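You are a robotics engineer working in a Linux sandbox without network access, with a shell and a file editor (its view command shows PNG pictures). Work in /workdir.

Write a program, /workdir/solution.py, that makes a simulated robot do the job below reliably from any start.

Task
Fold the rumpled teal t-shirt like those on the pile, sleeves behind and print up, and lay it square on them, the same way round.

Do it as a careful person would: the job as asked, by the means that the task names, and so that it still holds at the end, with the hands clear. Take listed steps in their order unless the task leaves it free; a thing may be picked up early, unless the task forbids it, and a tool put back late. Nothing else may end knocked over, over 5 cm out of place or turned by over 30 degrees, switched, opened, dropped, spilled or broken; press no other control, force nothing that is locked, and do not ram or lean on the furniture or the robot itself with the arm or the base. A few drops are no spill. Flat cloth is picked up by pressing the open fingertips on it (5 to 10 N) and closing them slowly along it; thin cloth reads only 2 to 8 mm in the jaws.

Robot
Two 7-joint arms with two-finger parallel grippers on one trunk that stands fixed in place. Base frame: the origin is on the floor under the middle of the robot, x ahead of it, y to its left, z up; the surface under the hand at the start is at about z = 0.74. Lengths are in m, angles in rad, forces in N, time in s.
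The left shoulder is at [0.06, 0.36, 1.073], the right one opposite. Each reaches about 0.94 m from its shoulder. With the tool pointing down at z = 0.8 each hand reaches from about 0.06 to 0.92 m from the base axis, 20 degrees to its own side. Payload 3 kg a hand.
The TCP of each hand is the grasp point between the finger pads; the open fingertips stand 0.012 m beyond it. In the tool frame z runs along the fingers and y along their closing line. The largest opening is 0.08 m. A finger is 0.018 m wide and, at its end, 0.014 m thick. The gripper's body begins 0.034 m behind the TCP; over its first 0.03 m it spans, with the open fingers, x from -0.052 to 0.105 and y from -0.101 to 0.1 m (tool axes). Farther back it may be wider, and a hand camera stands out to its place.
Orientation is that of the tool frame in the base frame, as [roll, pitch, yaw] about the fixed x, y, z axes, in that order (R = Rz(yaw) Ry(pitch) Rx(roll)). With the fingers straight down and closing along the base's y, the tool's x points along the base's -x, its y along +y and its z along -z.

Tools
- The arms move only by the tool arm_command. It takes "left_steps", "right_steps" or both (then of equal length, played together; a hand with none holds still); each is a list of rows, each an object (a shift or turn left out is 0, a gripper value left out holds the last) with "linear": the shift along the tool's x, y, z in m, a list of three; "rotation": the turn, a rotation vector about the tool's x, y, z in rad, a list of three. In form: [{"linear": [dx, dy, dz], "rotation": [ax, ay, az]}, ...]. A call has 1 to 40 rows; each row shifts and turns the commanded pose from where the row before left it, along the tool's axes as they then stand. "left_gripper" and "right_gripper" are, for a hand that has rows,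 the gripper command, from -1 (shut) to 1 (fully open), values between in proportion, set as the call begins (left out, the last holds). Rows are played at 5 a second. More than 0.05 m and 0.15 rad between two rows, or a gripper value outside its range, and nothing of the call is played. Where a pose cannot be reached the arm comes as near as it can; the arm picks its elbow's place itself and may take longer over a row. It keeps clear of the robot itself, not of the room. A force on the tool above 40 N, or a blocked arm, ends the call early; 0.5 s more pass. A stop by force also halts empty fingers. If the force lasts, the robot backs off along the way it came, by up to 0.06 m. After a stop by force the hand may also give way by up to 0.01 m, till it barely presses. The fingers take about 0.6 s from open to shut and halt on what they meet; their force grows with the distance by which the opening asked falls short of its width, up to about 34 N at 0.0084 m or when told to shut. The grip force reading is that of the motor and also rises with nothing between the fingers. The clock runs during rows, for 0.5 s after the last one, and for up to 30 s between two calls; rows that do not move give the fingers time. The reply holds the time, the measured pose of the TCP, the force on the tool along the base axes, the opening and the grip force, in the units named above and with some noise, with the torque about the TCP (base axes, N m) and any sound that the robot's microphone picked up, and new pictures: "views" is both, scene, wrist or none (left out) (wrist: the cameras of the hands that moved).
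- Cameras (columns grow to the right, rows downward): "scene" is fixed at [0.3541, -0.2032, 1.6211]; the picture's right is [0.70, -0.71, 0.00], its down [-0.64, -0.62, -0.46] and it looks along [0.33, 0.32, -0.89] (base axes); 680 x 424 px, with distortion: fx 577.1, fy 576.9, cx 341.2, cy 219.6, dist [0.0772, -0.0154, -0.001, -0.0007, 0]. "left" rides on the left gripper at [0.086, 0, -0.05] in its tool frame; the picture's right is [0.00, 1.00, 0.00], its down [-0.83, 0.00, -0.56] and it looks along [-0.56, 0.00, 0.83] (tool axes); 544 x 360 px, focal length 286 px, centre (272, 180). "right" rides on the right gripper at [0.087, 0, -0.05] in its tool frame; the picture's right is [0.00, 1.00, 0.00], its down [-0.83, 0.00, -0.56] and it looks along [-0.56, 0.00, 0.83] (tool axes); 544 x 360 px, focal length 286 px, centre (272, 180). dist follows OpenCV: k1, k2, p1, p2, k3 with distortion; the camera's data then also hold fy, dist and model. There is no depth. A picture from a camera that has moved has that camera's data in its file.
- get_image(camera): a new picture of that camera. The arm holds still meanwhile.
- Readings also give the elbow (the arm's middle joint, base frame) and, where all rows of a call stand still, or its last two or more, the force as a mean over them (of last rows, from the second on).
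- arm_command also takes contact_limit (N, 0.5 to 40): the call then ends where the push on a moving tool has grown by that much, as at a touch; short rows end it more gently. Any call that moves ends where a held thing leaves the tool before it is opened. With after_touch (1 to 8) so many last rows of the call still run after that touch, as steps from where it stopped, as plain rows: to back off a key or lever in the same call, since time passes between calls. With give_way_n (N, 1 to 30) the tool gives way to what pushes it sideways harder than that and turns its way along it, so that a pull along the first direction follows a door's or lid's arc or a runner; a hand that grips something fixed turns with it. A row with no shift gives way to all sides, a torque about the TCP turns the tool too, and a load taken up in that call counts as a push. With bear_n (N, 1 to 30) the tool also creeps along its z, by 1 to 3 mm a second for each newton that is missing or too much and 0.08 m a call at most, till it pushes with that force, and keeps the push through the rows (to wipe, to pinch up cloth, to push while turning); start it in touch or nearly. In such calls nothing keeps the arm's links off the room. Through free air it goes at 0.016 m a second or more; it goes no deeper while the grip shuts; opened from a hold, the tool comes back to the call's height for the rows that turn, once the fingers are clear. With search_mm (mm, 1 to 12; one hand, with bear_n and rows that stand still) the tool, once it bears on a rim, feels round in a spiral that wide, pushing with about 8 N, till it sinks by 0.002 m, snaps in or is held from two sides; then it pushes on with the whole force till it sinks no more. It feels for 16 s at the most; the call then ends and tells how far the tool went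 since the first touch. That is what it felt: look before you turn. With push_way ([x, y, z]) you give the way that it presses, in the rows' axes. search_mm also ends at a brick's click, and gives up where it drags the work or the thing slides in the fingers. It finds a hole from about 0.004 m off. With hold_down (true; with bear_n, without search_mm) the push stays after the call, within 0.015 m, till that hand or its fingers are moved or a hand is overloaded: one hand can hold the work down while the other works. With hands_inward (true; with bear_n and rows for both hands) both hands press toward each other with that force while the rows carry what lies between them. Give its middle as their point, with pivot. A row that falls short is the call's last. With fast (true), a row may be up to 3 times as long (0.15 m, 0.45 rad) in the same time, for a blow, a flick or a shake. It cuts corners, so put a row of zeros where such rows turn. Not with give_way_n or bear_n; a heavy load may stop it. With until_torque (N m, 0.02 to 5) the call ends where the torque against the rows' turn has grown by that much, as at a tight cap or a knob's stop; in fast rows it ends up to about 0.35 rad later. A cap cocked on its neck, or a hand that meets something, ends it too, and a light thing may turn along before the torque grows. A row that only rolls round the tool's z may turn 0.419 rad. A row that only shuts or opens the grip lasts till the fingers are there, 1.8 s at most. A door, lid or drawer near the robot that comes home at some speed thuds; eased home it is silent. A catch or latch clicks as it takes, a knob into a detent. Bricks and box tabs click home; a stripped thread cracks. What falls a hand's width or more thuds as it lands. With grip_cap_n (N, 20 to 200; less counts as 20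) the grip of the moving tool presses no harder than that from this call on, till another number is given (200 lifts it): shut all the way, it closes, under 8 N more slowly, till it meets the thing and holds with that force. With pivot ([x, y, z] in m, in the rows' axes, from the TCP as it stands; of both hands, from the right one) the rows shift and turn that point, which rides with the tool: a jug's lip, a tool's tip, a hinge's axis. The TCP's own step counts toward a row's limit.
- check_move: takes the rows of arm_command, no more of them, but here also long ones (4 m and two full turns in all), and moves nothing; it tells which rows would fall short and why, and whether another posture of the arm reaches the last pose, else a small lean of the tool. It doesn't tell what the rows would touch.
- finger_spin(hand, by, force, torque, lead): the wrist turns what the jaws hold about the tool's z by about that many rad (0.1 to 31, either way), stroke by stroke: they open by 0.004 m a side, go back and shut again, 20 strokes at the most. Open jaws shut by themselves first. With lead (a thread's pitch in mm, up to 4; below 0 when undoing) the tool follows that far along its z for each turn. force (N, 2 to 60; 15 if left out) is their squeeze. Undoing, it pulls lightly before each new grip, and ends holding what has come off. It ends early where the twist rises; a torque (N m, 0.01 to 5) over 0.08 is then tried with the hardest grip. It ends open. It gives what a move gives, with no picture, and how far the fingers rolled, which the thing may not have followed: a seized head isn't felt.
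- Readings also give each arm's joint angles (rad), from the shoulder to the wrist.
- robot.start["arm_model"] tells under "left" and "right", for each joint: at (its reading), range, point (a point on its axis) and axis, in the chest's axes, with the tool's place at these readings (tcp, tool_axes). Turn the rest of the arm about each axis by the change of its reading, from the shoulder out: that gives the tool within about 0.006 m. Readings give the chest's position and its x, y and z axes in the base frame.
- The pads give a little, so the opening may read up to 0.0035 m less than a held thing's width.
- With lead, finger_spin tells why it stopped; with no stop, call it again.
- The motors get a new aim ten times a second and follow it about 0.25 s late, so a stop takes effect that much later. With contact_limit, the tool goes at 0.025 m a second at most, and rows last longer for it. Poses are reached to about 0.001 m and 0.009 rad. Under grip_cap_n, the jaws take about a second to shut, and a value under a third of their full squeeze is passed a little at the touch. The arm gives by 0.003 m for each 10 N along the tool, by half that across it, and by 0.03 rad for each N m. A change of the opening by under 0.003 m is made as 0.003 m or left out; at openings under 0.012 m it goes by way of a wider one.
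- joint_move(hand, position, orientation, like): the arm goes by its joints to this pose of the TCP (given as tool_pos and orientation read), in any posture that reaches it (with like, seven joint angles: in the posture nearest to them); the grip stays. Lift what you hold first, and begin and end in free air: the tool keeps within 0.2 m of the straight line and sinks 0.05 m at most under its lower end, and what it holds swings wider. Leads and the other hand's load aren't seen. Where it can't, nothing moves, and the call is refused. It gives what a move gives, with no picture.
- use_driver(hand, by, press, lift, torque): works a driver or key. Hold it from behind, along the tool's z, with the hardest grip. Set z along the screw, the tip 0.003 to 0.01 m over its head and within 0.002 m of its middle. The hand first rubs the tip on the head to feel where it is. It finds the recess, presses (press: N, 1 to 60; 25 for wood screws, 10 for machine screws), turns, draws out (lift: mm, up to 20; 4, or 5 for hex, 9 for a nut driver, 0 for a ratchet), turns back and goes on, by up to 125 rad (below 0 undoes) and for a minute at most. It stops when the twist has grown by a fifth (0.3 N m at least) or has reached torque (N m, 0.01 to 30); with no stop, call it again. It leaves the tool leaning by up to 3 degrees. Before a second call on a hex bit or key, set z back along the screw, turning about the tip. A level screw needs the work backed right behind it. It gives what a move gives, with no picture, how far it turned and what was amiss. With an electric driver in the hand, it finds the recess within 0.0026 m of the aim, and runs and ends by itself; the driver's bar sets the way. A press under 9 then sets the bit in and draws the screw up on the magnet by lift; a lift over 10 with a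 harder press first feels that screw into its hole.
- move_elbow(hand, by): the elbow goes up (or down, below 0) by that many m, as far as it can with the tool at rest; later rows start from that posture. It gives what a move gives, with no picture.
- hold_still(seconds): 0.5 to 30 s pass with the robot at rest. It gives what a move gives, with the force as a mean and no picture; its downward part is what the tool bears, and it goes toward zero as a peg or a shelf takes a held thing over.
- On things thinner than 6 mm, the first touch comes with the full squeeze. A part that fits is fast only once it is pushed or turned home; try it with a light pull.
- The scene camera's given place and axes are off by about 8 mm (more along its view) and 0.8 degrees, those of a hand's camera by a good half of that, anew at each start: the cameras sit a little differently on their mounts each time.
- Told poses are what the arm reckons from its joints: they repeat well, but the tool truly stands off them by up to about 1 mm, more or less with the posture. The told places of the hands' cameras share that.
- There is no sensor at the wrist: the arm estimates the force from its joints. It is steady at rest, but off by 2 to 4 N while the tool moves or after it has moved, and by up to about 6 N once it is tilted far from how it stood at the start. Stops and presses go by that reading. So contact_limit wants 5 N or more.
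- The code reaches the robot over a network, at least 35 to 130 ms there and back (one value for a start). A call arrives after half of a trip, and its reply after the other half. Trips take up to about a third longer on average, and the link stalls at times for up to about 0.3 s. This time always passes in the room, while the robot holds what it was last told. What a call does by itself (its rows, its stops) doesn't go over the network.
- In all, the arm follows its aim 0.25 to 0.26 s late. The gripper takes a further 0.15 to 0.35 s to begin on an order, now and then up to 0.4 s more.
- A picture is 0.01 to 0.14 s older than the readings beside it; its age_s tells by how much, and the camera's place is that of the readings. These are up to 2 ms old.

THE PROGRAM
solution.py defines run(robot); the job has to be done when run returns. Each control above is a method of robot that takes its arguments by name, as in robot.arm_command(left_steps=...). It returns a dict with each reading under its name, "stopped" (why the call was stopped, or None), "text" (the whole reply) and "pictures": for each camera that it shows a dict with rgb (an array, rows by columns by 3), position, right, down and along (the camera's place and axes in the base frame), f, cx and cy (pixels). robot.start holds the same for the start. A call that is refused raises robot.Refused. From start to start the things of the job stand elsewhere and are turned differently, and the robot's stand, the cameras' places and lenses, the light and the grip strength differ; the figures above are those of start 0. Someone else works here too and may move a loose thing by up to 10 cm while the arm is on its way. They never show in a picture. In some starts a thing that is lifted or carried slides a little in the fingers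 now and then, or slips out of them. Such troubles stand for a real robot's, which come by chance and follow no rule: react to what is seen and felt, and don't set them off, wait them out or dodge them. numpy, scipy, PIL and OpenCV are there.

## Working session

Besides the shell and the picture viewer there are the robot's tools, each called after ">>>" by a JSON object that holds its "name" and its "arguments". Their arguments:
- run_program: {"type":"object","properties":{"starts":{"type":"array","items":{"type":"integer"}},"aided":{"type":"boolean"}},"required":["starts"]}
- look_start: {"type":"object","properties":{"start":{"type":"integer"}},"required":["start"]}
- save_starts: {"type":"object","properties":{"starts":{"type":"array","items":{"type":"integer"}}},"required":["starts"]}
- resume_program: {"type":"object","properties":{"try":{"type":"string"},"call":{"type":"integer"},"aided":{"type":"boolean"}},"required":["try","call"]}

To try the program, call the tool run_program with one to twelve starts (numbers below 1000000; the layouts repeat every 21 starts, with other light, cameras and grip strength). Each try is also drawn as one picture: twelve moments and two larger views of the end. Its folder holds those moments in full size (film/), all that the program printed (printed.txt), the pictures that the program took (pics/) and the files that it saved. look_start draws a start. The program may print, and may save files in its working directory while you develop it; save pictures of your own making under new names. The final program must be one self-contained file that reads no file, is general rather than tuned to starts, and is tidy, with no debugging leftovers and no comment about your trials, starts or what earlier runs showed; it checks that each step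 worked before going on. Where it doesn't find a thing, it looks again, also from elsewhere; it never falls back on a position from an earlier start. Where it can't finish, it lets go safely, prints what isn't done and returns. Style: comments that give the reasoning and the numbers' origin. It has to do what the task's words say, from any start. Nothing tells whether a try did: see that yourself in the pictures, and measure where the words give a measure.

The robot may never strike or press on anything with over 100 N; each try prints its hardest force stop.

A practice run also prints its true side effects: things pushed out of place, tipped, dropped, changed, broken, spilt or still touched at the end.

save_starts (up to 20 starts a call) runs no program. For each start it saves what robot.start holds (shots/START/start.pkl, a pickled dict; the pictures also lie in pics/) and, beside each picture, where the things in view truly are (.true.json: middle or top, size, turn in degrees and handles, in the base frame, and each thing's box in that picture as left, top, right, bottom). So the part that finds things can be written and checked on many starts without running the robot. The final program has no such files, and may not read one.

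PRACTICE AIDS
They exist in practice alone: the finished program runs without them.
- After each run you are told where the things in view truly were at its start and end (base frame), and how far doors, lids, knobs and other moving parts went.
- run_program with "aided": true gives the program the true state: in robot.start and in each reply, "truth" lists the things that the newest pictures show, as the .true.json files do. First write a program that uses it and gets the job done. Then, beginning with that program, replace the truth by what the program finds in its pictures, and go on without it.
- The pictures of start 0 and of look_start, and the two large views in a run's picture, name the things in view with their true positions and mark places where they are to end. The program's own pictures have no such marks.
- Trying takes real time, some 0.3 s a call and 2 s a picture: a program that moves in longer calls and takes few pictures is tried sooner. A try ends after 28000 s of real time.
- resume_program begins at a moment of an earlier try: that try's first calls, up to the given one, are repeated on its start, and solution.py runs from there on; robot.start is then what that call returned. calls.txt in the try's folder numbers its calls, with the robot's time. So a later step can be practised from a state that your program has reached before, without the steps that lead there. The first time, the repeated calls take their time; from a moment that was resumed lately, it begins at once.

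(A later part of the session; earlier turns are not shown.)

View /workdir/m.png

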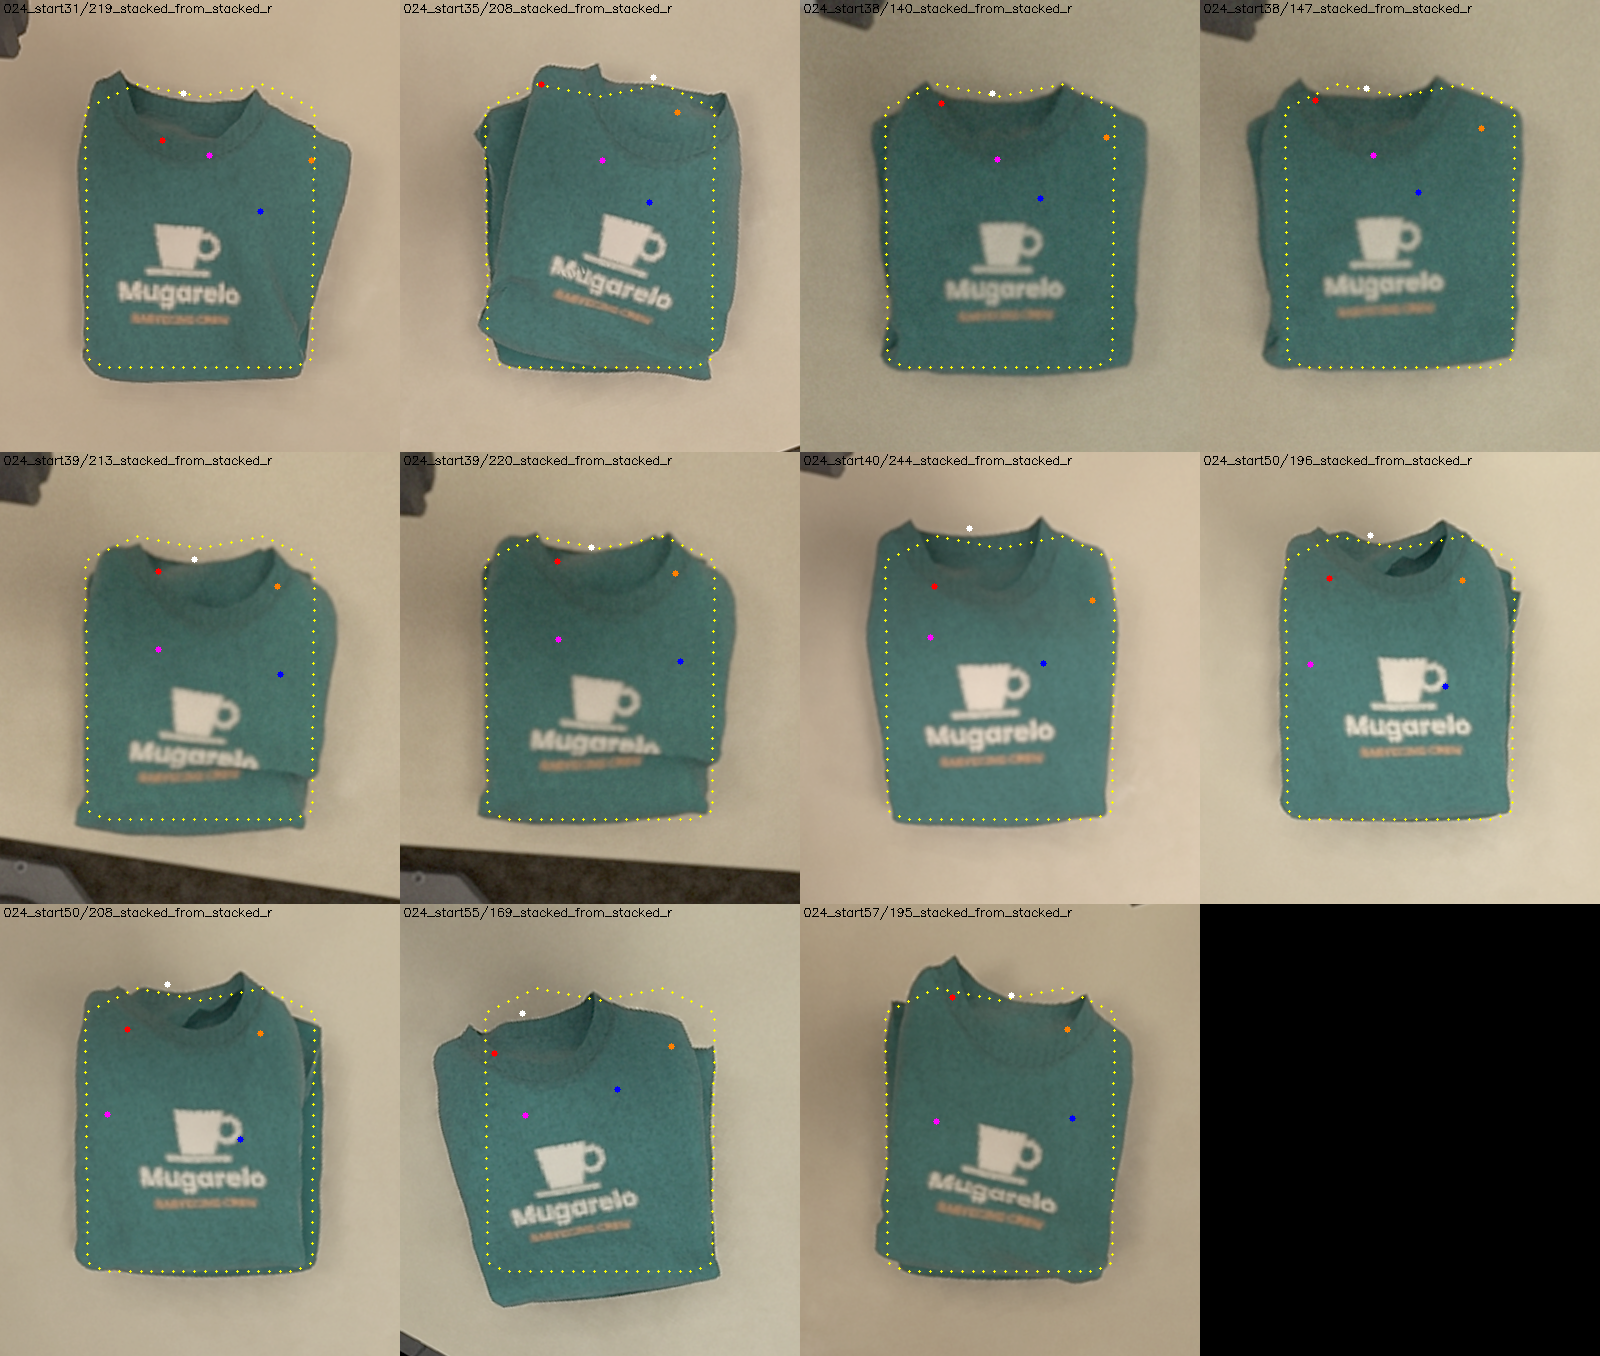

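```bash
cd /workdir; python sp.py 024; for s in 35 55 57 31 39 40 50 38; do echo == $s; awk '/STAGE packet/{f=1} f{print} /STAGE stacked/{exit}' runs/024_start$s/log.txt | grep -v "view_pile\|look\|push" | cut -c1-190; done
```

```text
== 35
STAGE packet
185 t=444.3 joint_move left [0.41 0.3  0.   1.32 0.   1.94 0.51] [0.291 0.3   0.068 1.319 0.138 1.948 0.387] [0.    0.001 0.   ] None
rect [0.208 0.172] 0.9173
pile True [ 0.613 -0.218] -0.341
193 t=461.1 stack/pinch_end L [0.56  0.294 0.893] w80.1 g0 fz0 R [0.425 0.019 0.895] w79.8 g0 fz0  r5
194 t=464.3 joint_move left [-0.57  0.65  1.12  2.38 -0.56  0.6  -3.09] [-0.916  0.323  1.021  2.363 -0.452  0.656 -2.697] [0. 0. 0.] None
195 t=465.8 joint_move right [ 1.15  0.12 -0.56  2.31  0.28  0.62  0.81] [ 1.204  0.223 -0.394  2.307  0.154  0.628  0.695] [0.    0.    0.001] None
196 t=468.2 pinch_end/pinch L [0.563 0.153 0.761] w39.9 g0 fz14 R [0.423 0.158 0.759] w39.9 g0 fz9  r15
197 t=470.9 pinch/set_jaws L [0.565 0.154 0.762] w13.5 g4 fz6 R [0.423 0.159 0.759] w13.2 g2 fz4 stopped in row 2 (right hand): the held thing left the tool; the commanded pose is now the me
198 t=476.7 pinch/set_jaws L [0.565 0.154 0.762] w7.8 g14 fz6 R [0.423 0.159 0.759] w8.4 g17 fz3  r73
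199 t=479.0 pinch/set_jaws L [0.564 0.154 0.762] w11.1 g1 fz5  r27
200 t=480.4 pinch/set_jaws L [0.565 0.154 0.762] w7.2 g19 fz6  r17
   pose [-3.148 -0.288  0.   ] [-0.004  0.309  0.009]
201 t=483.3 stack/carry L [0.57  0.188 1.019] w6.9 g19 fz0 R [0.424 0.196 1.018] w8.1 g16 fz-0  r38
202 t=489.5 stack/carry L [ 0.773 -0.197  1.015] w6.3 g17 fz-0 R [ 0.723 -0.335  1.016] w7.5 g15 fz2  r85
203 t=494.2 stack/carry L [ 0.571 -0.124  0.812] w6.3 g17 fz1 R [ 0.522 -0.266  0.812] w7.8 g16 fz4  r74
204 t=496.0 brush_off/set_jaws L [ 0.571 -0.123  0.811] w54.6 g0 fz1 R [ 0.522 -0.267  0.811] w55.2 g0 fz0  r26
205 t=498.1 stack/brush_off L [ 0.524 -0.107  0.881] w54.6 g0 fz1 R [ 0.474 -0.25   0.881] w55.2 g0 fz0  r26
206 t=499.4 stack/part_hands L [0.524 0.013 0.931] w54.6 g0 fz1 R [ 0.474 -0.37   0.931] w55.2 g0 fz1  r1
STAGE stacked
== 55
STAGE packet
151 t=375.5 joint_move left [0.41 0.3  0.   1.33 0.   1.93 0.5 ] [0.297 0.3   0.065 1.328 0.143 1.939 0.389] [-0.    -0.001  0.   ] None
rect [0.212 0.174] 0.9352
154 t=381.9 stack/pinch_end L [0.554 0.299 0.894] w80.0 g0 fz1 R [0.415 0.011 0.893] w80.0 g0 fz0  r6
155 t=384.3 joint_move left [-0.58  0.65  1.12  2.41 -0.56  0.59 -3.01] [-0.956  0.305  1.051  2.389 -0.445  0.644 -2.71 ] [0. 0. 0.] None
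156 t=386.1 joint_move right [ 1.16  0.12 -0.56  2.35  0.28  0.61  0.84] [ 1.218  0.202 -0.405  2.347  0.147  0.611  0.698] [ 0.001  0.    -0.001] None
157 t=388.5 pinch_end/pinch L [0.556 0.157 0.76 ] w40.1 g0 fz12 R [0.415 0.152 0.759] w39.8 g0 fz9  r15
158 t=391.0 pinch/set_jaws L [0.558 0.158 0.762] w13.0 g2 fz7 R [0.415 0.153 0.76 ] w13.6 g1 fz3 stopped in row 2 (right hand): the held thing left the tool; the commanded pose is now the me
159 t=396.8 pinch/set_jaws L [0.558 0.158 0.762] w7.7 g15 fz6 R [0.415 0.153 0.76 ] w8.4 g14 fz2  r87
160 t=398.3 pinch/set_jaws R [0.415 0.153 0.76 ] w11.9 g1 fz2  r20
161 t=399.7 pinch/set_jaws R [0.415 0.153 0.76 ] w8.1 g17 fz2  r20
   pose [-3.14  -0.293  0.007] [-0.003  0.302  0.002]
162 t=402.6 stack/carry L [0.563 0.195 1.021] w7.2 g14 fz-2 R [0.412 0.19  1.021] w7.9 g16 fz-0  r34
163 t=408.8 stack/carry L [ 0.554 -0.124  1.018] w6.7 g13 fz2 R [ 0.625 -0.253  1.018] w7.0 g14 fz-1  r77
164 t=413.4 stack/carry L [ 0.365 -0.229  0.813] w6.8 g13 fz2 R [ 0.436 -0.36   0.812] w6.9 g14 fz1  r71
165 t=415.2 brush_off/set_jaws L [ 0.363 -0.229  0.812] w54.7 g0 fz3 R [ 0.436 -0.36   0.812] w55.3 g0 fz-1  r29
166 t=417.9 stack/brush_off L [ 0.32  -0.253  0.878] w55.0 g0 fz1 R [ 0.392 -0.385  0.882] w55.3 g0 fz-1  (row 7: the arm would meet the other arm; short by 0.004 m and 0.0 rad) r26
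167 t=419.9 stack/part_hands L [ 0.32  -0.133  0.928] w55.0 g0 fz1 R [ 0.391 -0.504  0.933] w55.3 g0 fz-1  r3
STAGE stacked
== 57
STAGE packet
173 t=416.0 joint_move left [0.41 0.3  0.   1.34 0.   1.93 0.52] [0.288 0.291 0.072 1.337 0.141 1.937 0.382] [-0.  0. -0.] None
174 t=417.7 joint_move right [ 0.01  0.3   0.    1.32  0.    1.79 -0.14] [ 0.016  0.497 -0.012  1.321  0.005  1.778  0.   ] [ 0.  0. -0.] None
rect [0.213 0.173] 0.8997
pile True [ 0.676 -0.155] -0.3177
182 t=437.2 stack/pinch_end L [0.536 0.287 0.894] w80.0 g0 fz1 R [0.397 0.004 0.894] w80.0 g0 fz3  r5
183 t=440.5 joint_move left [-0.55  0.65  1.12  2.46 -0.56  0.58 -3.06] [-0.942  0.232  1.065  2.445 -0.347  0.614 -2.756] [0. 0. 0.] None
184 t=442.4 joint_move right [ 1.17  0.12 -0.56  2.41  0.28  0.59  0.89] [ 1.274  0.159 -0.443  2.409  0.127  0.593  0.75 ] [ 0. -0. -0.] None
185 t=444.8 pinch_end/pinch L [0.538 0.145 0.76 ] w40.0 g0 fz15 R [0.397 0.144 0.758] w39.8 g0 fz9  r16
186 t=447.2 pinch/set_jaws L [0.539 0.146 0.76 ] w13.8 g9 fz17 R [0.397 0.144 0.758] w11.7 g5 fz7  r44
187 t=453.0 pinch/set_jaws L [0.539 0.145 0.76 ] w8.7 g21 fz16 R [0.397 0.144 0.758] w7.1 g24 fz6  r93
   pose [-3.168 -0.189  0.015] [-0.024  0.403 -0.008]
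188 t=456.1 stack/carry L [0.543 0.183 1.017] w8.3 g18 fz0 R [0.395 0.18  1.017] w6.9 g23 fz2  r44
189 t=462.8 stack/carry L [ 0.839 -0.13   1.017] w7.4 g16 fz-0 R [ 0.79 -0.27  1.02] w6.4 g21 fz2  r89
190 t=467.3 stack/carry L [ 0.634 -0.061  0.813] w7.4 g15 fz2 R [ 0.586 -0.204  0.813] w6.7 g22 fz4  r73
191 t=470.1 brush_off/set_jaws L [ 0.633 -0.061  0.812] w54.7 g0 fz1 R [ 0.584 -0.205  0.811] w55.2 g0 fz2  r38
192 t=472.1 stack/brush_off L [ 0.584 -0.044  0.881] w54.7 g0 fz1 R [ 0.537 -0.19   0.881] w55.2 g0 fz2  r21
193 t=473.4 stack/part_hands L [0.585 0.074 0.931] w54.7 g0 fz0 R [ 0.537 -0.309  0.932] w55.2 g0 fz2  r2
STAGE stacked
== 31
STAGE packet
197 t=476.2 joint_move left [0.41 0.3  0.   1.33 0.   1.93 0.52] [0.297 0.297 0.066 1.33  0.138 1.941 0.391] [-0. -0.  0.] None
198 t=478.1 joint_move right [-0.28  0.3   0.    1.53  0.    1.7  -0.39] [-0.218  0.361 -0.023  1.52  -0.101  1.702 -0.23 ] [0. 0. 0.] None
rect [0.212 0.181] 0.8872
pile True [ 0.611 -0.293] 0.0757
206 t=499.9 stack/pinch_end L [0.541 0.281 0.893] w79.8 g0 fz0 R [0.398 0.011 0.892] w80.0 g0 fz2  r6
207 t=503.1 joint_move left [-0.54  0.65  1.12  2.44 -0.56  0.59 -3.16] [-0.927  0.269  1.061  2.421 -0.405  0.635 -2.81 ] [0. 0. 0.] None
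208 t=505.1 joint_move right [ 1.18  0.12 -0.56  2.39  0.28  0.6   1.02] [ 1.243  0.175 -0.403  2.388  0.119  0.6    0.866] [ 0.     0.    -0.001] None
209 t=507.5 pinch_end/pinch L [0.544 0.14  0.76 ] w39.8 g0 fz16 R [0.396 0.151 0.758] w40.0 g0 fz4  r14
210 t=509.7 pinch/set_jaws L [0.545 0.141 0.76 ] w14.7 g8 fz14 R [0.396 0.151 0.758] w11.7 g4 fz4  r32
211 t=512.0 pinch/set_jaws L [0.545 0.14  0.76 ] w8.6 g31 fz11 R [0.396 0.151 0.758] w7.2 g20 fz5  r35
   pose [-3.256 -0.195  0.03 ] [-0.118  0.4   -0.046]
212 t=514.9 stack/carry L [0.551 0.177 1.016] w8.2 g29 fz-3 R [0.396 0.187 1.017] w7.0 g20 fz0  r47
213 t=521.1 stack/carry L [ 0.749 -0.205  1.015] w7.4 g27 fz-2 R [ 0.761 -0.36   1.014] w6.4 g18 fz1  r85
214 t=525.7 stack/carry L [ 0.535 -0.222  0.813] w7.4 g26 fz2 R [ 0.546 -0.376  0.812] w6.4 g18 fz3  r74
215 t=527.7 brush_off/set_jaws L [ 0.535 -0.222  0.813] w55.0 g0 fz0 R [ 0.546 -0.377  0.812] w55.2 g0 fz2  r33
216 t=529.7 stack/brush_off L [ 0.485 -0.226  0.882] w55.0 g0 fz-1 R [ 0.495 -0.38   0.882] w55.2 g0 fz1  r26
217 t=531.1 stack/part_hands L [ 0.485 -0.106  0.932] w55.0 g0 fz-0 R [ 0.496 -0.5    0.932] w55.2 g0 fz0  r2
STAGE stacked
== 39
STAGE packet
192 t=491.3 joint_move left [0.39 0.3  0.   1.1  0.   2.01 0.5 ] [0.316 0.452 0.016 1.093 0.15  2.019 0.37 ] [ 0. -0.  0.] None
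rect [0.208 0.18 ] 0.8706
pile True [ 0.589 -0.343] 0.1491
200 t=510.0 stack/pinch_end L [0.594 0.317 0.893] w79.9 g0 fz0 R [0.447 0.041 0.894] w79.6 g0 fz3  r6
201 t=512.6 joint_move left [-0.62  0.65  1.12  2.26 -0.56  0.65 -3.17] [-0.644  0.318  0.719  2.258 -0.337  0.674 -2.826] [-0.    -0.     0.001] None
202 t=514.5 joint_move right [ 1.15  0.12 -0.56  2.19  0.28  0.67  0.9 ] [ 1.162  0.305 -0.36   2.189  0.182  0.677  0.674] [-0. -0. -0.] None
203 t=516.9 pinch_end/pinch L [0.597 0.175 0.76 ] w40.0 g0 fz13 R [0.447 0.181 0.757] w39.6 g0 fz5  r18
204 t=519.6 pinch/set_jaws L [0.598 0.175 0.76 ] w13.6 g6 fz12 R [0.446 0.18  0.757] w12.8 g2 fz5  r52
205 t=520.8 pinch/set_jaws L [0.597 0.175 0.76 ] w8.8 g35 fz12 R [0.446 0.18  0.758] w5.7 g36 fz5  r21
   pose [-3.142 -0.192  0.001] [-0.001  0.405  0.001]
206 t=523.7 stack/carry L [0.604 0.211 1.015] w8.6 g33 fz-0 R [0.446 0.216 1.015] w5.5 g36 fz1  r41
207 t=529.7 stack/carry L [ 0.72  -0.245  1.015] w7.7 g31 fz-1 R [ 0.743 -0.399  1.015] w4.8 g36 fz2  r85
208 t=534.3 stack/carry L [ 0.507 -0.275  0.813] w7.7 g30 fz1 R [ 0.529 -0.432  0.813] w5.1 g36 fz4  r69
209 t=536.3 brush_off/set_jaws L [ 0.507 -0.275  0.812] w55.0 g0 fz0 R [ 0.529 -0.432  0.813] w54.6 g0 fz2  r28
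210 t=538.3 stack/brush_off L [ 0.458 -0.282  0.882] w55.0 g0 fz-0 R [ 0.48  -0.44   0.883] w54.6 g0 fz3  r17
211 t=539.6 stack/part_hands L [ 0.457 -0.162  0.932] w55.0 g0 fz0 R [ 0.48  -0.559  0.934] w54.6 g0 fz4  r1
STAGE stacked
== 40
STAGE packet
227 t=578.9 joint_move left [0.41 0.3  0.   1.35 0.   1.92 0.5 ] [0.288 0.286 0.08  1.346 0.133 1.929 0.387] [ 0. -0. -0.] None
228 t=580.5 joint_move right [ 0.08  0.3   0.    1.74  0.    1.64 -0.01] [ 0.127  0.209 -0.063  1.742  0.038  1.637  0.054] [-0.     0.001 -0.   ] None
rect [0.21  0.174] 0.9087
231 t=586.9 stack/pinch_end L [0.556 0.293 0.893] w79.9 g0 fz3 R [0.427 0.012 0.892] w79.9 g0 fz0  r6
232 t=589.2 joint_move left [-0.57  0.65  1.12  2.39 -0.56  0.6  -2.98] [-0.908  0.309  1.018  2.374 -0.442  0.653 -2.691] [-0. -0. -0.] None
233 t=591.0 joint_move right [ 1.14  0.12 -0.56  2.32  0.28  0.62  0.85] [ 1.187  0.227 -0.389  2.311  0.154  0.628  0.681] [-0.  0. -0.] None
234 t=593.5 pinch_end/pinch L [0.561 0.151 0.761] w40.0 g0 fz14 R [0.426 0.155 0.76 ] w40.0 g0 fz7  r11
235 t=595.5 pinch/set_jaws L [0.562 0.152 0.761] w14.3 g6 fz13 R [0.426 0.156 0.76 ] w13.2 g4 fz7  r22
236 t=596.9 pinch/set_jaws L [0.562 0.151 0.761] w7.0 g24 fz14 R [0.426 0.156 0.76 ] w7.8 g16 fz8  r16
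   pose [-3.14  -0.29   0.003] [0.    0.311 0.012]
237 t=599.7 stack/carry L [0.568 0.188 1.017] w6.5 g23 fz-0 R [0.427 0.194 1.018] w7.3 g14 fz-1  r29
238 t=606.2 stack/carry L [ 0.714 -0.118  1.017] w6.2 g22 fz0 R [ 0.742 -0.258  1.016] w7.0 g13 fz-1  r49
239 t=610.9 stack/carry L [ 0.501 -0.163  0.813] w6.2 g22 fz4 R [ 0.531 -0.303  0.813] w7.0 g13 fz0  r42
240 t=612.6 brush_off/set_jaws L [ 0.5   -0.163  0.812] w54.8 g0 fz1 R [ 0.531 -0.304  0.812] w54.8 g0 fz-0  r19
241 t=614.6 stack/brush_off L [ 0.451 -0.174  0.882] w55.1 g0 fz1 R [ 0.482 -0.314  0.882] w54.8 g0 fz-1  r12
242 t=616.6 stack/part_hands L [ 0.451 -0.054  0.931] w55.1 g0 fz1 R [ 0.483 -0.433  0.933] w54.8 g0 fz1  r2
STAGE stacked
== 50
STAGE packet
180 t=456.0 joint_move left [0.41 0.3  0.   1.34 0.   1.92 0.49] [0.293 0.29  0.065 1.339 0.141 1.932 0.382] [0. 0. 0.] None
rect [0.206 0.175] 0.9025
183 t=462.2 stack/pinch_end L [0.543 0.266 0.893] w79.9 g0 fz-1 R [ 0.402 -0.005  0.895] w79.9 g0 fz1  r5
184 t=464.5 joint_move left [-0.51  0.65  1.12  2.42 -0.56  0.59 -2.98] [-0.857  0.265  1.021  2.412 -0.387  0.628 -2.723] [-0.  0.  0.] None
185 t=466.4 joint_move right [ 1.15  0.12 -0.56  2.42  0.28  0.59  0.87] [ 1.276  0.145 -0.464  2.423  0.117  0.592  0.764] [0. 0. 0.] None
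186 t=468.8 pinch_end/pinch L [0.546 0.125 0.76 ] w39.9 g1 fz11 R [0.401 0.134 0.759] w39.9 g0 fz6  r15
187 t=470.1 pinch/set_jaws L [0.547 0.126 0.76 ] w14.5 g8 fz12 R [0.401 0.135 0.759] w13.5 g1 fz6  r22
188 t=475.9 pinch/set_jaws L [0.547 0.126 0.761] w7.3 g32 fz13 R [0.402 0.135 0.759] w6.9 g15 fz6  r87
   pose [-3.194 -0.192  0.012] [-0.057  0.398 -0.013]
189 t=478.8 stack/carry L [0.554 0.161 1.014] w6.9 g31 fz-2 R [0.401 0.172 1.014] w6.6 g14 fz-1  r52
190 t=485.5 stack/carry L [ 0.703 -0.13   1.016] w6.3 g29 fz-2 R [ 0.754 -0.271  1.016] w5.9 g12 fz1  r98
191 t=490.0 stack/carry L [ 0.502 -0.205  0.813] w6.6 g29 fz-0 R [ 0.555 -0.346  0.813] w6.3 g12 fz2  r78
192 t=491.6 brush_off/set_jaws L [ 0.5   -0.205  0.812] w55.4 g0 fz-2 R [ 0.555 -0.347  0.814] w54.8 g0 fz-0  r30
193 t=493.6 stack/brush_off L [ 0.454 -0.222  0.883] w55.4 g0 fz-2 R [ 0.508 -0.364  0.882] w54.8 g0 fz1  r21
194 t=495.5 stack/part_hands L [ 0.454 -0.103  0.933] w55.4 g0 fz-1 R [ 0.508 -0.485  0.933] w54.8 g0 fz2  r3
STAGE stacked
== 38
STAGE packet
118 t=271.8 joint_move left [0.41 0.3  0.   1.33 0.   1.93 0.52] [0.293 0.293 0.065 1.33  0.143 1.937 0.391] [-0.    -0.001  0.   ] None
119 t=273.2 joint_move right [-0.31  0.3   0.    1.63  0.    1.65 -0.31] [-0.255  0.29  -0.01   1.63  -0.117  1.655 -0.248] [ 0. -0.  0.] None
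rect [0.21  0.192] 0.8599
pile True [ 0.579 -0.39 ] 0.3079
127 t=290.0 stack/pinch_end L [0.563 0.303 0.893] w79.5 g0 fz0 R [0.404 0.014 0.893] w79.8 g0 fz2  r5
128 t=293.0 joint_move left [-0.59  0.65  1.12  2.38 -0.56  0.6  -3.01] [-0.876  0.304  0.967  2.36  -0.412  0.653 -2.653] [ 0.    -0.001  0.   ] None
129 t=295.1 joint_move right [ 1.18  0.12 -0.56  2.37  0.28  0.61  0.82] [ 1.234  0.187 -0.401  2.365  0.134  0.613  0.637] [ 0. -0.  0.] None
130 t=297.5 pinch_end/pinch L [0.566 0.162 0.759] w39.7 g1 fz13 R [0.405 0.154 0.757] w39.7 g0 fz5  r17
131 t=299.3 pinch/set_jaws L [0.566 0.163 0.759] w13.4 g6 fz12 R [0.404 0.153 0.756] w11.5 g3 fz6  r30
132 t=305.1 pinch/set_jaws L [0.567 0.163 0.759] w8.2 g17 fz14 R [0.405 0.154 0.757] w6.2 g16 fz5  r81
   pose [-3.05  -0.191 -0.016] [0.088 0.304 0.028]
133 t=307.8 stack/carry L [0.569 0.199 1.015] w7.4 g14 fz-2 R [0.401 0.189 1.015] w6.1 g16 fz1  r45
134 t=314.7 stack/carry L [ 0.691 -0.267  1.017] w6.7 g12 fz0 R [ 0.745 -0.425  1.013] w6.1 g15 fz2  r100
135 t=319.1 stack/carry L [ 0.486 -0.332  0.813] w6.9 g13 fz1 R [ 0.538 -0.493  0.811] w6.1 g16 fz2  r67
136 t=321.2 brush_off/set_jaws L [ 0.486 -0.332  0.813] w55.4 g0 fz1 R [ 0.538 -0.493  0.812] w55.4 g0 fz2  r29
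137 t=323.3 stack/brush_off L [ 0.438 -0.347  0.883] w55.4 g0 fz1 R [ 0.489 -0.509  0.881] w55.4 g0 fz1  r20
138 t=324.6 stack/part_hands L [ 0.438 -0.227  0.933] w55.4 g0 fz1 R [ 0.49  -0.628  0.932] w55.4 g0 fz-0  r1
STAGE stacked
```

View /workdir/m.png

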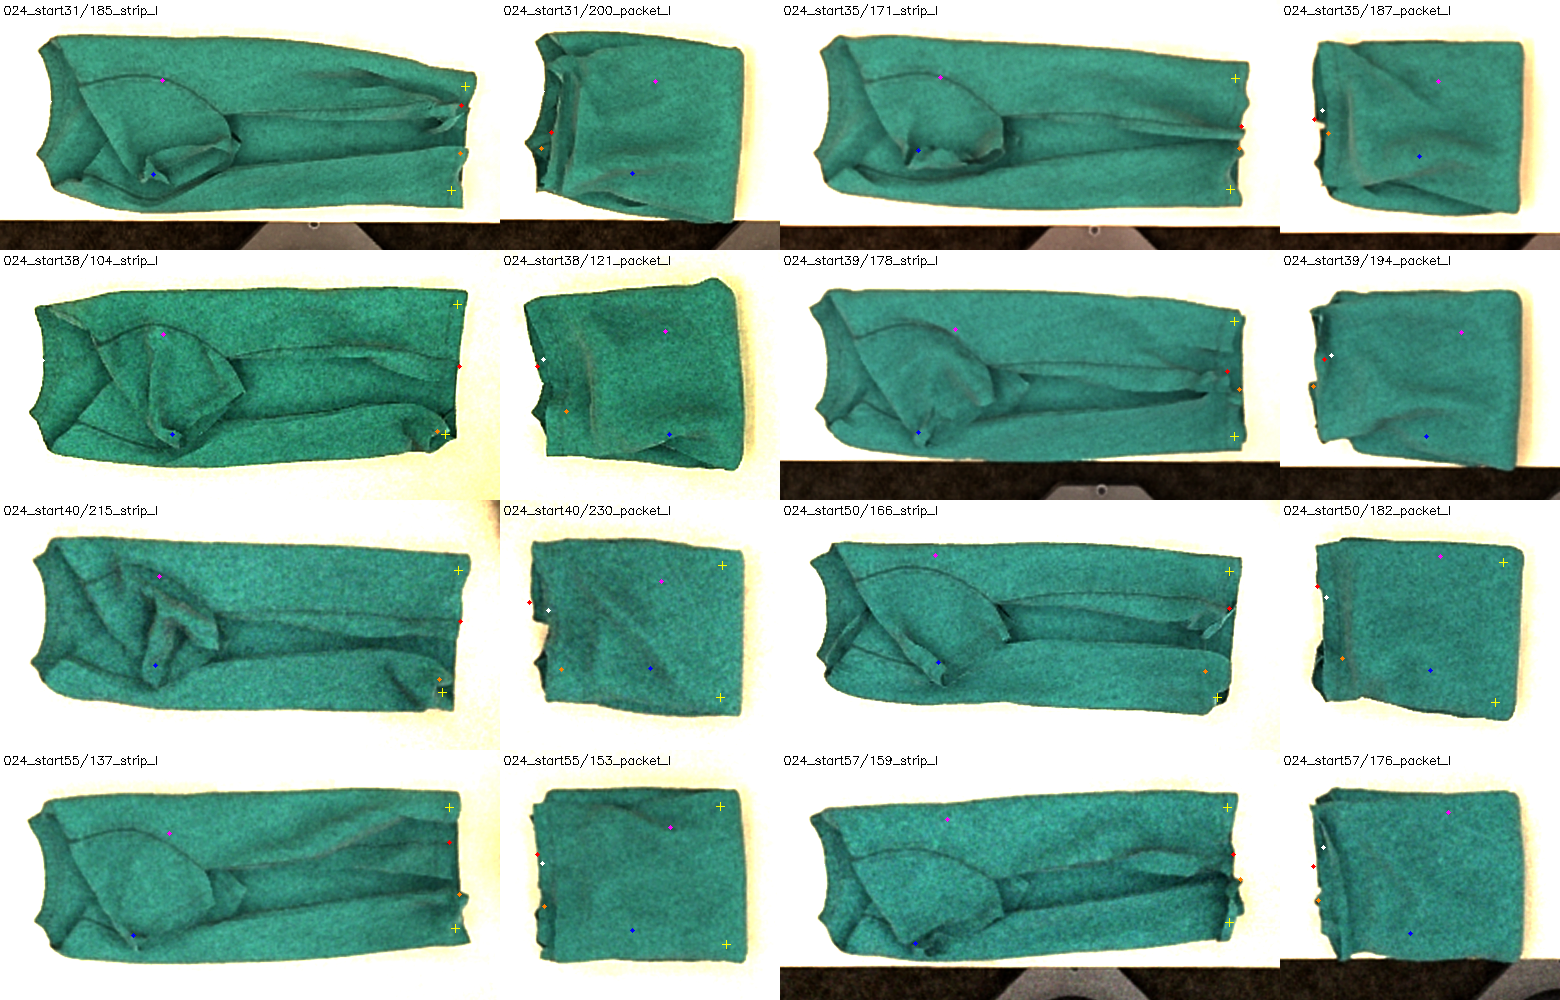

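```bash
cd /workdir; python seq.py 024 0.8 '*shaken_l,*turned_l' 41 46 49 48 40 39; for s in 41 46 49 48 40 39; do echo $s $(grep "^fit" runs/024_start$s/log.txt | awk '{print $2,$3,"|"}'); done
```

```text
41 1 0.0028 | -1 0.0068 | 1 0.0022 | -1 0.0078 | 1 0.0027 | 1 0.0077 |
46 -1 0.0089 | -1 0.0074 | -1 0.0067 | 1 0.0114 |
49 -1 0.0075 | 1 0.0064 | -1 0.0062 | -1 0.0074 | -1 0.0064 | 1 0.0071 | 1 0.0065 |
48 1 0.0056 | 1 0.0065 | 1 0.0065 | -1 0.0038 | -1 0.0116 | 1 0.0022 | 1 0.0105 | -1 0.0062 |
40 -1 0.0058 | -1 0.0067 | 1 0.0065 | 1 0.0053 | -1 0.0034 | -1 0.0069 | -1 0.0027 | -1 0.0025 | -1 0.0031 |
39 1 0.0029 | 1 0.0077 | 1 0.0064 | -1 0.0033 | -1 0.0052 | -1 0.0023 | -1 0.0032 |
```

View /workdir/m.png

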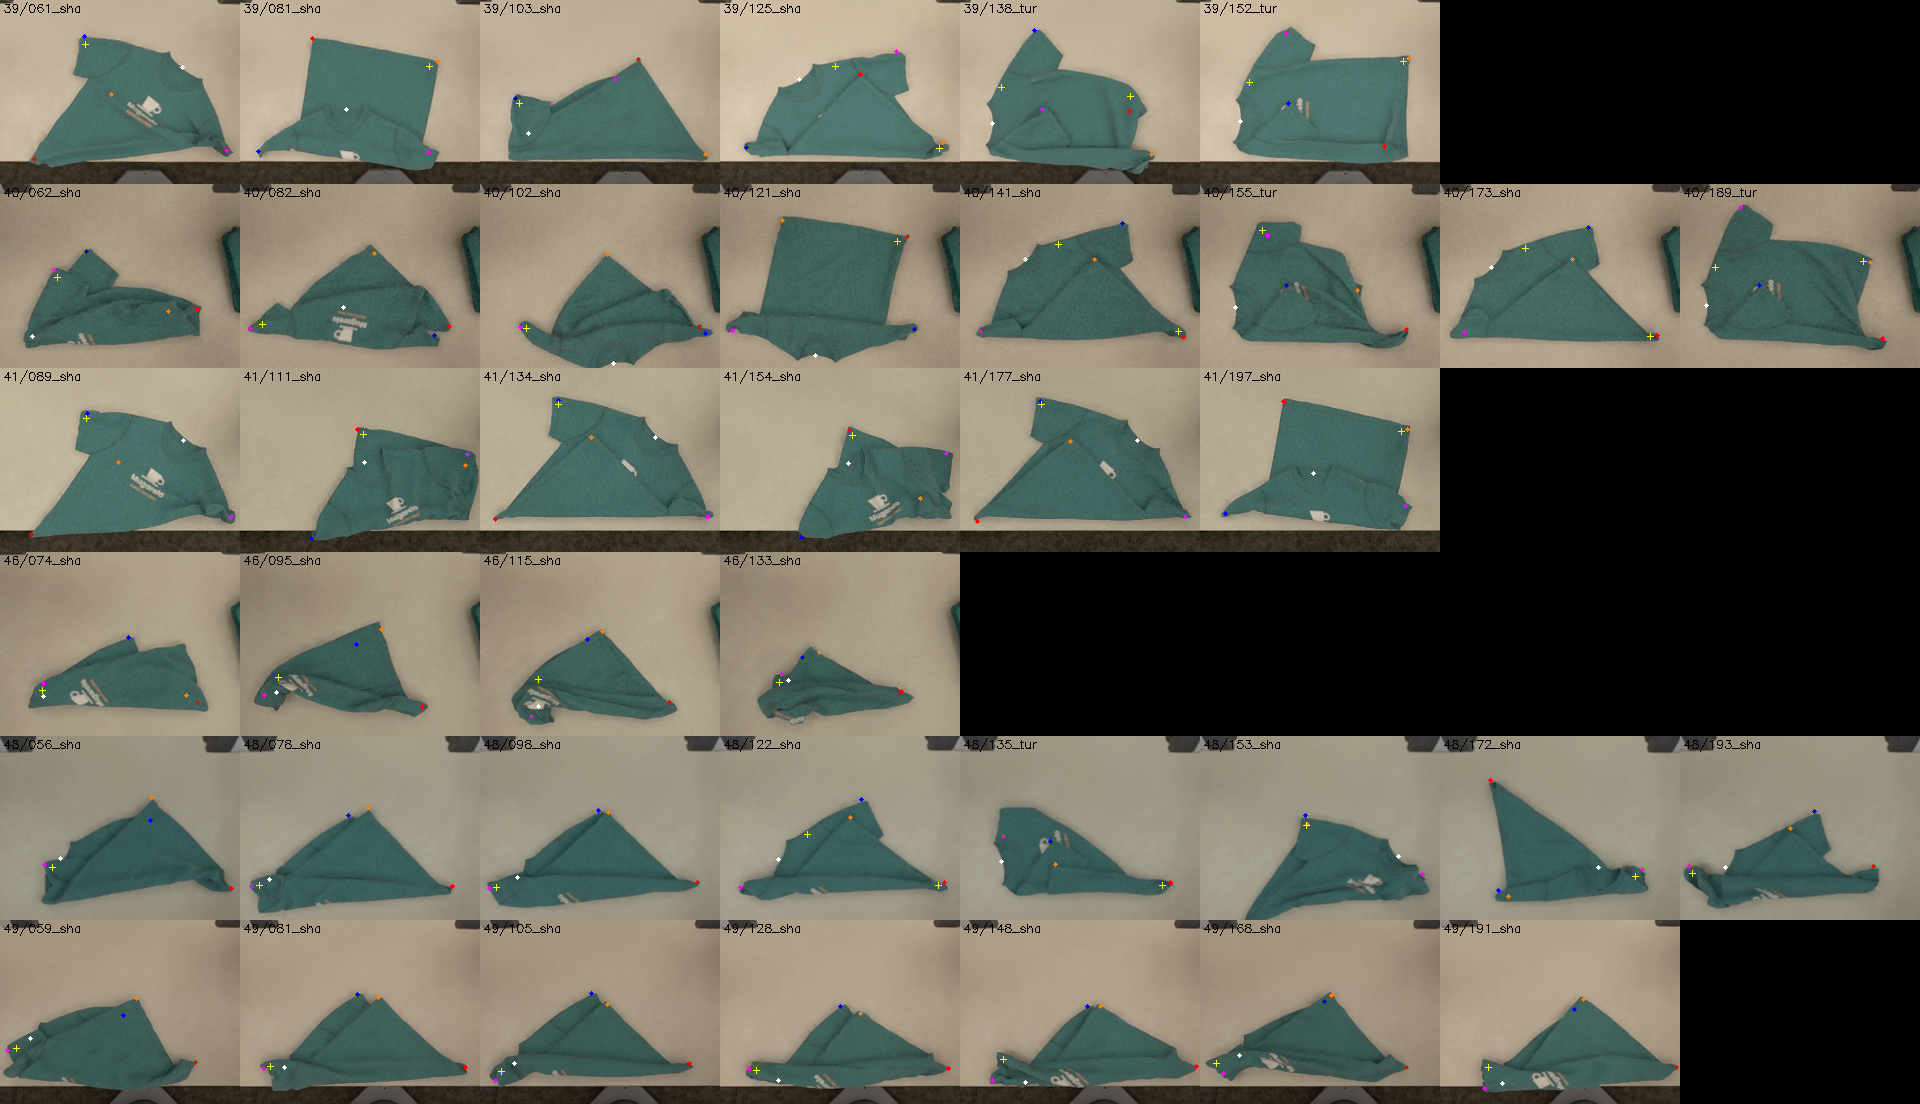

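```bash
cd /workdir; cat sh.py; python sh.py 4 1.6 024/49/059 024/49/081 024/49/105 024/49/128 024/49/148 024/49/168 024/48/078 024/48/098 024/48/122 024/48/135 024/46/095 024/46/115; grep -v "look\|view" runs/024_start49/log.txt | sed -n 60,95p | cut -c1-170
```

```text
from masks import *
ims=[]
for k in sys.argv[3:]:
    r,s,n=k.split('/');f=glob.glob('runs/%s_start%s/%s_*.pkl'%(r,s,n))[0];D,mask,ink=load(f)
    t=[t for t in D['truth'] or [] if t['name']=='teal t-shirt']
    draw=[([q],c,2) for q,c in zip(t[0]['own_corners']+[t[0]['neck']],[(0,0,255),(0,128,255),(255,0,255),(255,0,0),(255,255,255)])] if t else []
    ims.append(tile(D,mask,draw+[(D['marks'],(0,255,255),1)],[k],float(sys.argv[2])))
save(ims,int(sys.argv[1]))
73 t=167.8 pinch/set_jaws R [0.588 0.064 0.753] w3.7 g34 fz4  r20
   pose [ 1.255 -0.002  0.005]
74 t=171.4 lay/carry L [0.82  0.342 1.129] w3.7 g36 fz-2 R [ 0.82  -0.061  1.131] w3.7 g32 fz2  r51
75 t=174.0 lay/stretch L [0.821 0.384 1.129] w3.7 g36 fz-0 R [ 0.82  -0.103  1.131] w3.7 g33 fz-0  r28
76 t=178.4 lay/carry L [0.43  0.383 0.764] w3.7 g36 fz-0 R [ 0.43  -0.103  0.763] w3.7 g33 fz2  r48
span 0.49 0.4863
77 t=179.8 release/set_jaws L [0.431 0.384 0.764] w29.9 g0 fz0 R [ 0.431 -0.103  0.764] w29.6 g0 fz2  r16
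78 t=181.6 shake_out/release L [0.432 0.383 0.834] w29.9 g0 fz1 R [ 0.432 -0.103  0.834] w29.6 g0 fz3  r10
again
STAGE shaken
fit 1 0.0064 [0.238 0.323] -1.0974
82 t=187.4 pinch_corner/pinch_alone R [ 0.42 -0.56  1.06] w79.9 g0 fz3  r3
83 t=193.0 pinch_alone/pinch L [0.435 0.363 0.758] w54.7 g0 fz14  r16
84 t=194.8 pinch/set_jaws L [0.436 0.363 0.758] w13.9 g3 fz13  r24
85 t=200.6 pinch/set_jaws L [0.436 0.363 0.758] w6.1 g10 fz14  r71
86 t=203.5 pinch/set_jaws L [0.435 0.364 0.758] w8.5 g0 fz14  r35
87 t=204.9 pinch/set_jaws L [0.436 0.363 0.758] w3.7 g28 fz14  r19
   pose [-2.343  0.001 -0.004]
88 t=213.3 shake_out/pinch_lowest L [0.53  0.441 0.891] w3.4 g26 fz-0 R [ 0.421 -0.56   1.06 ] w79.9 g0 fz4  r100
89 t=216.9 shake_out/pinch_lowest R [0.551 0.01  1.034] w79.9 g0 fz2  r38
91 t=221.7 pinch_lowest/pinch R [0.585 0.051 0.754] w44.9 g0 fz3  r48
92 t=223.3 pinch/set_jaws R [0.585 0.051 0.754] w12.9 g0 fz4  r15
93 t=229.1 pinch/set_jaws R [0.585 0.051 0.754] w4.8 g10 fz4  r60
94 t=230.5 pinch/set_jaws R [0.585 0.051 0.754] w7.5 g1 fz4  r16
95 t=231.9 pinch/set_jaws R [0.585 0.051 0.754] w3.7 g36 fz4  r13
   pose [1.252 0.    0.002]
96 t=235.3 lay/carry L [0.82  0.349 1.132] w3.4 g26 fz-0 R [ 0.818 -0.066  1.131] w3.7 g36 fz1  r35
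97 t=237.5 lay/stretch L [0.82  0.385 1.131] w3.4 g26 fz-0 R [ 0.819 -0.102  1.131] w3.7 g36 fz2  r21
98 t=241.8 lay/carry L [0.429 0.384 0.765] w3.4 g26 fz1 R [ 0.431 -0.103  0.763] w3.7 g36 fz3  r47
span 0.49 0.4877
99 t=243.2 release/set_jaws L [0.429 0.385 0.765] w30.3 g0 fz1 R [ 0.431 -0.103  0.763] w29.9 g0 fz3  r18
100 t=244.3 shake_out/release L [0.429 0.385 0.834] w30.3 g0 fz-0 R [ 0.431 -0.103  0.834] w29.9 g0 fz4  r12
again
STAGE shaken
102 t=250.2 joint_move left [0.41 0.3  0.   1.32 0.   1.96 0.29] [0.304 0.297 0.051 1.328 0.148 1.943 0.377] [ 0.  0. -0.] None
103 t=252.6 joint_move right [-0.14  0.3   0.    1.51  0.    1.73  0.03] [-0.213  0.372  0.11   1.513 -0.08   1.709 -0.089] [-0. -0. -0.] None
```

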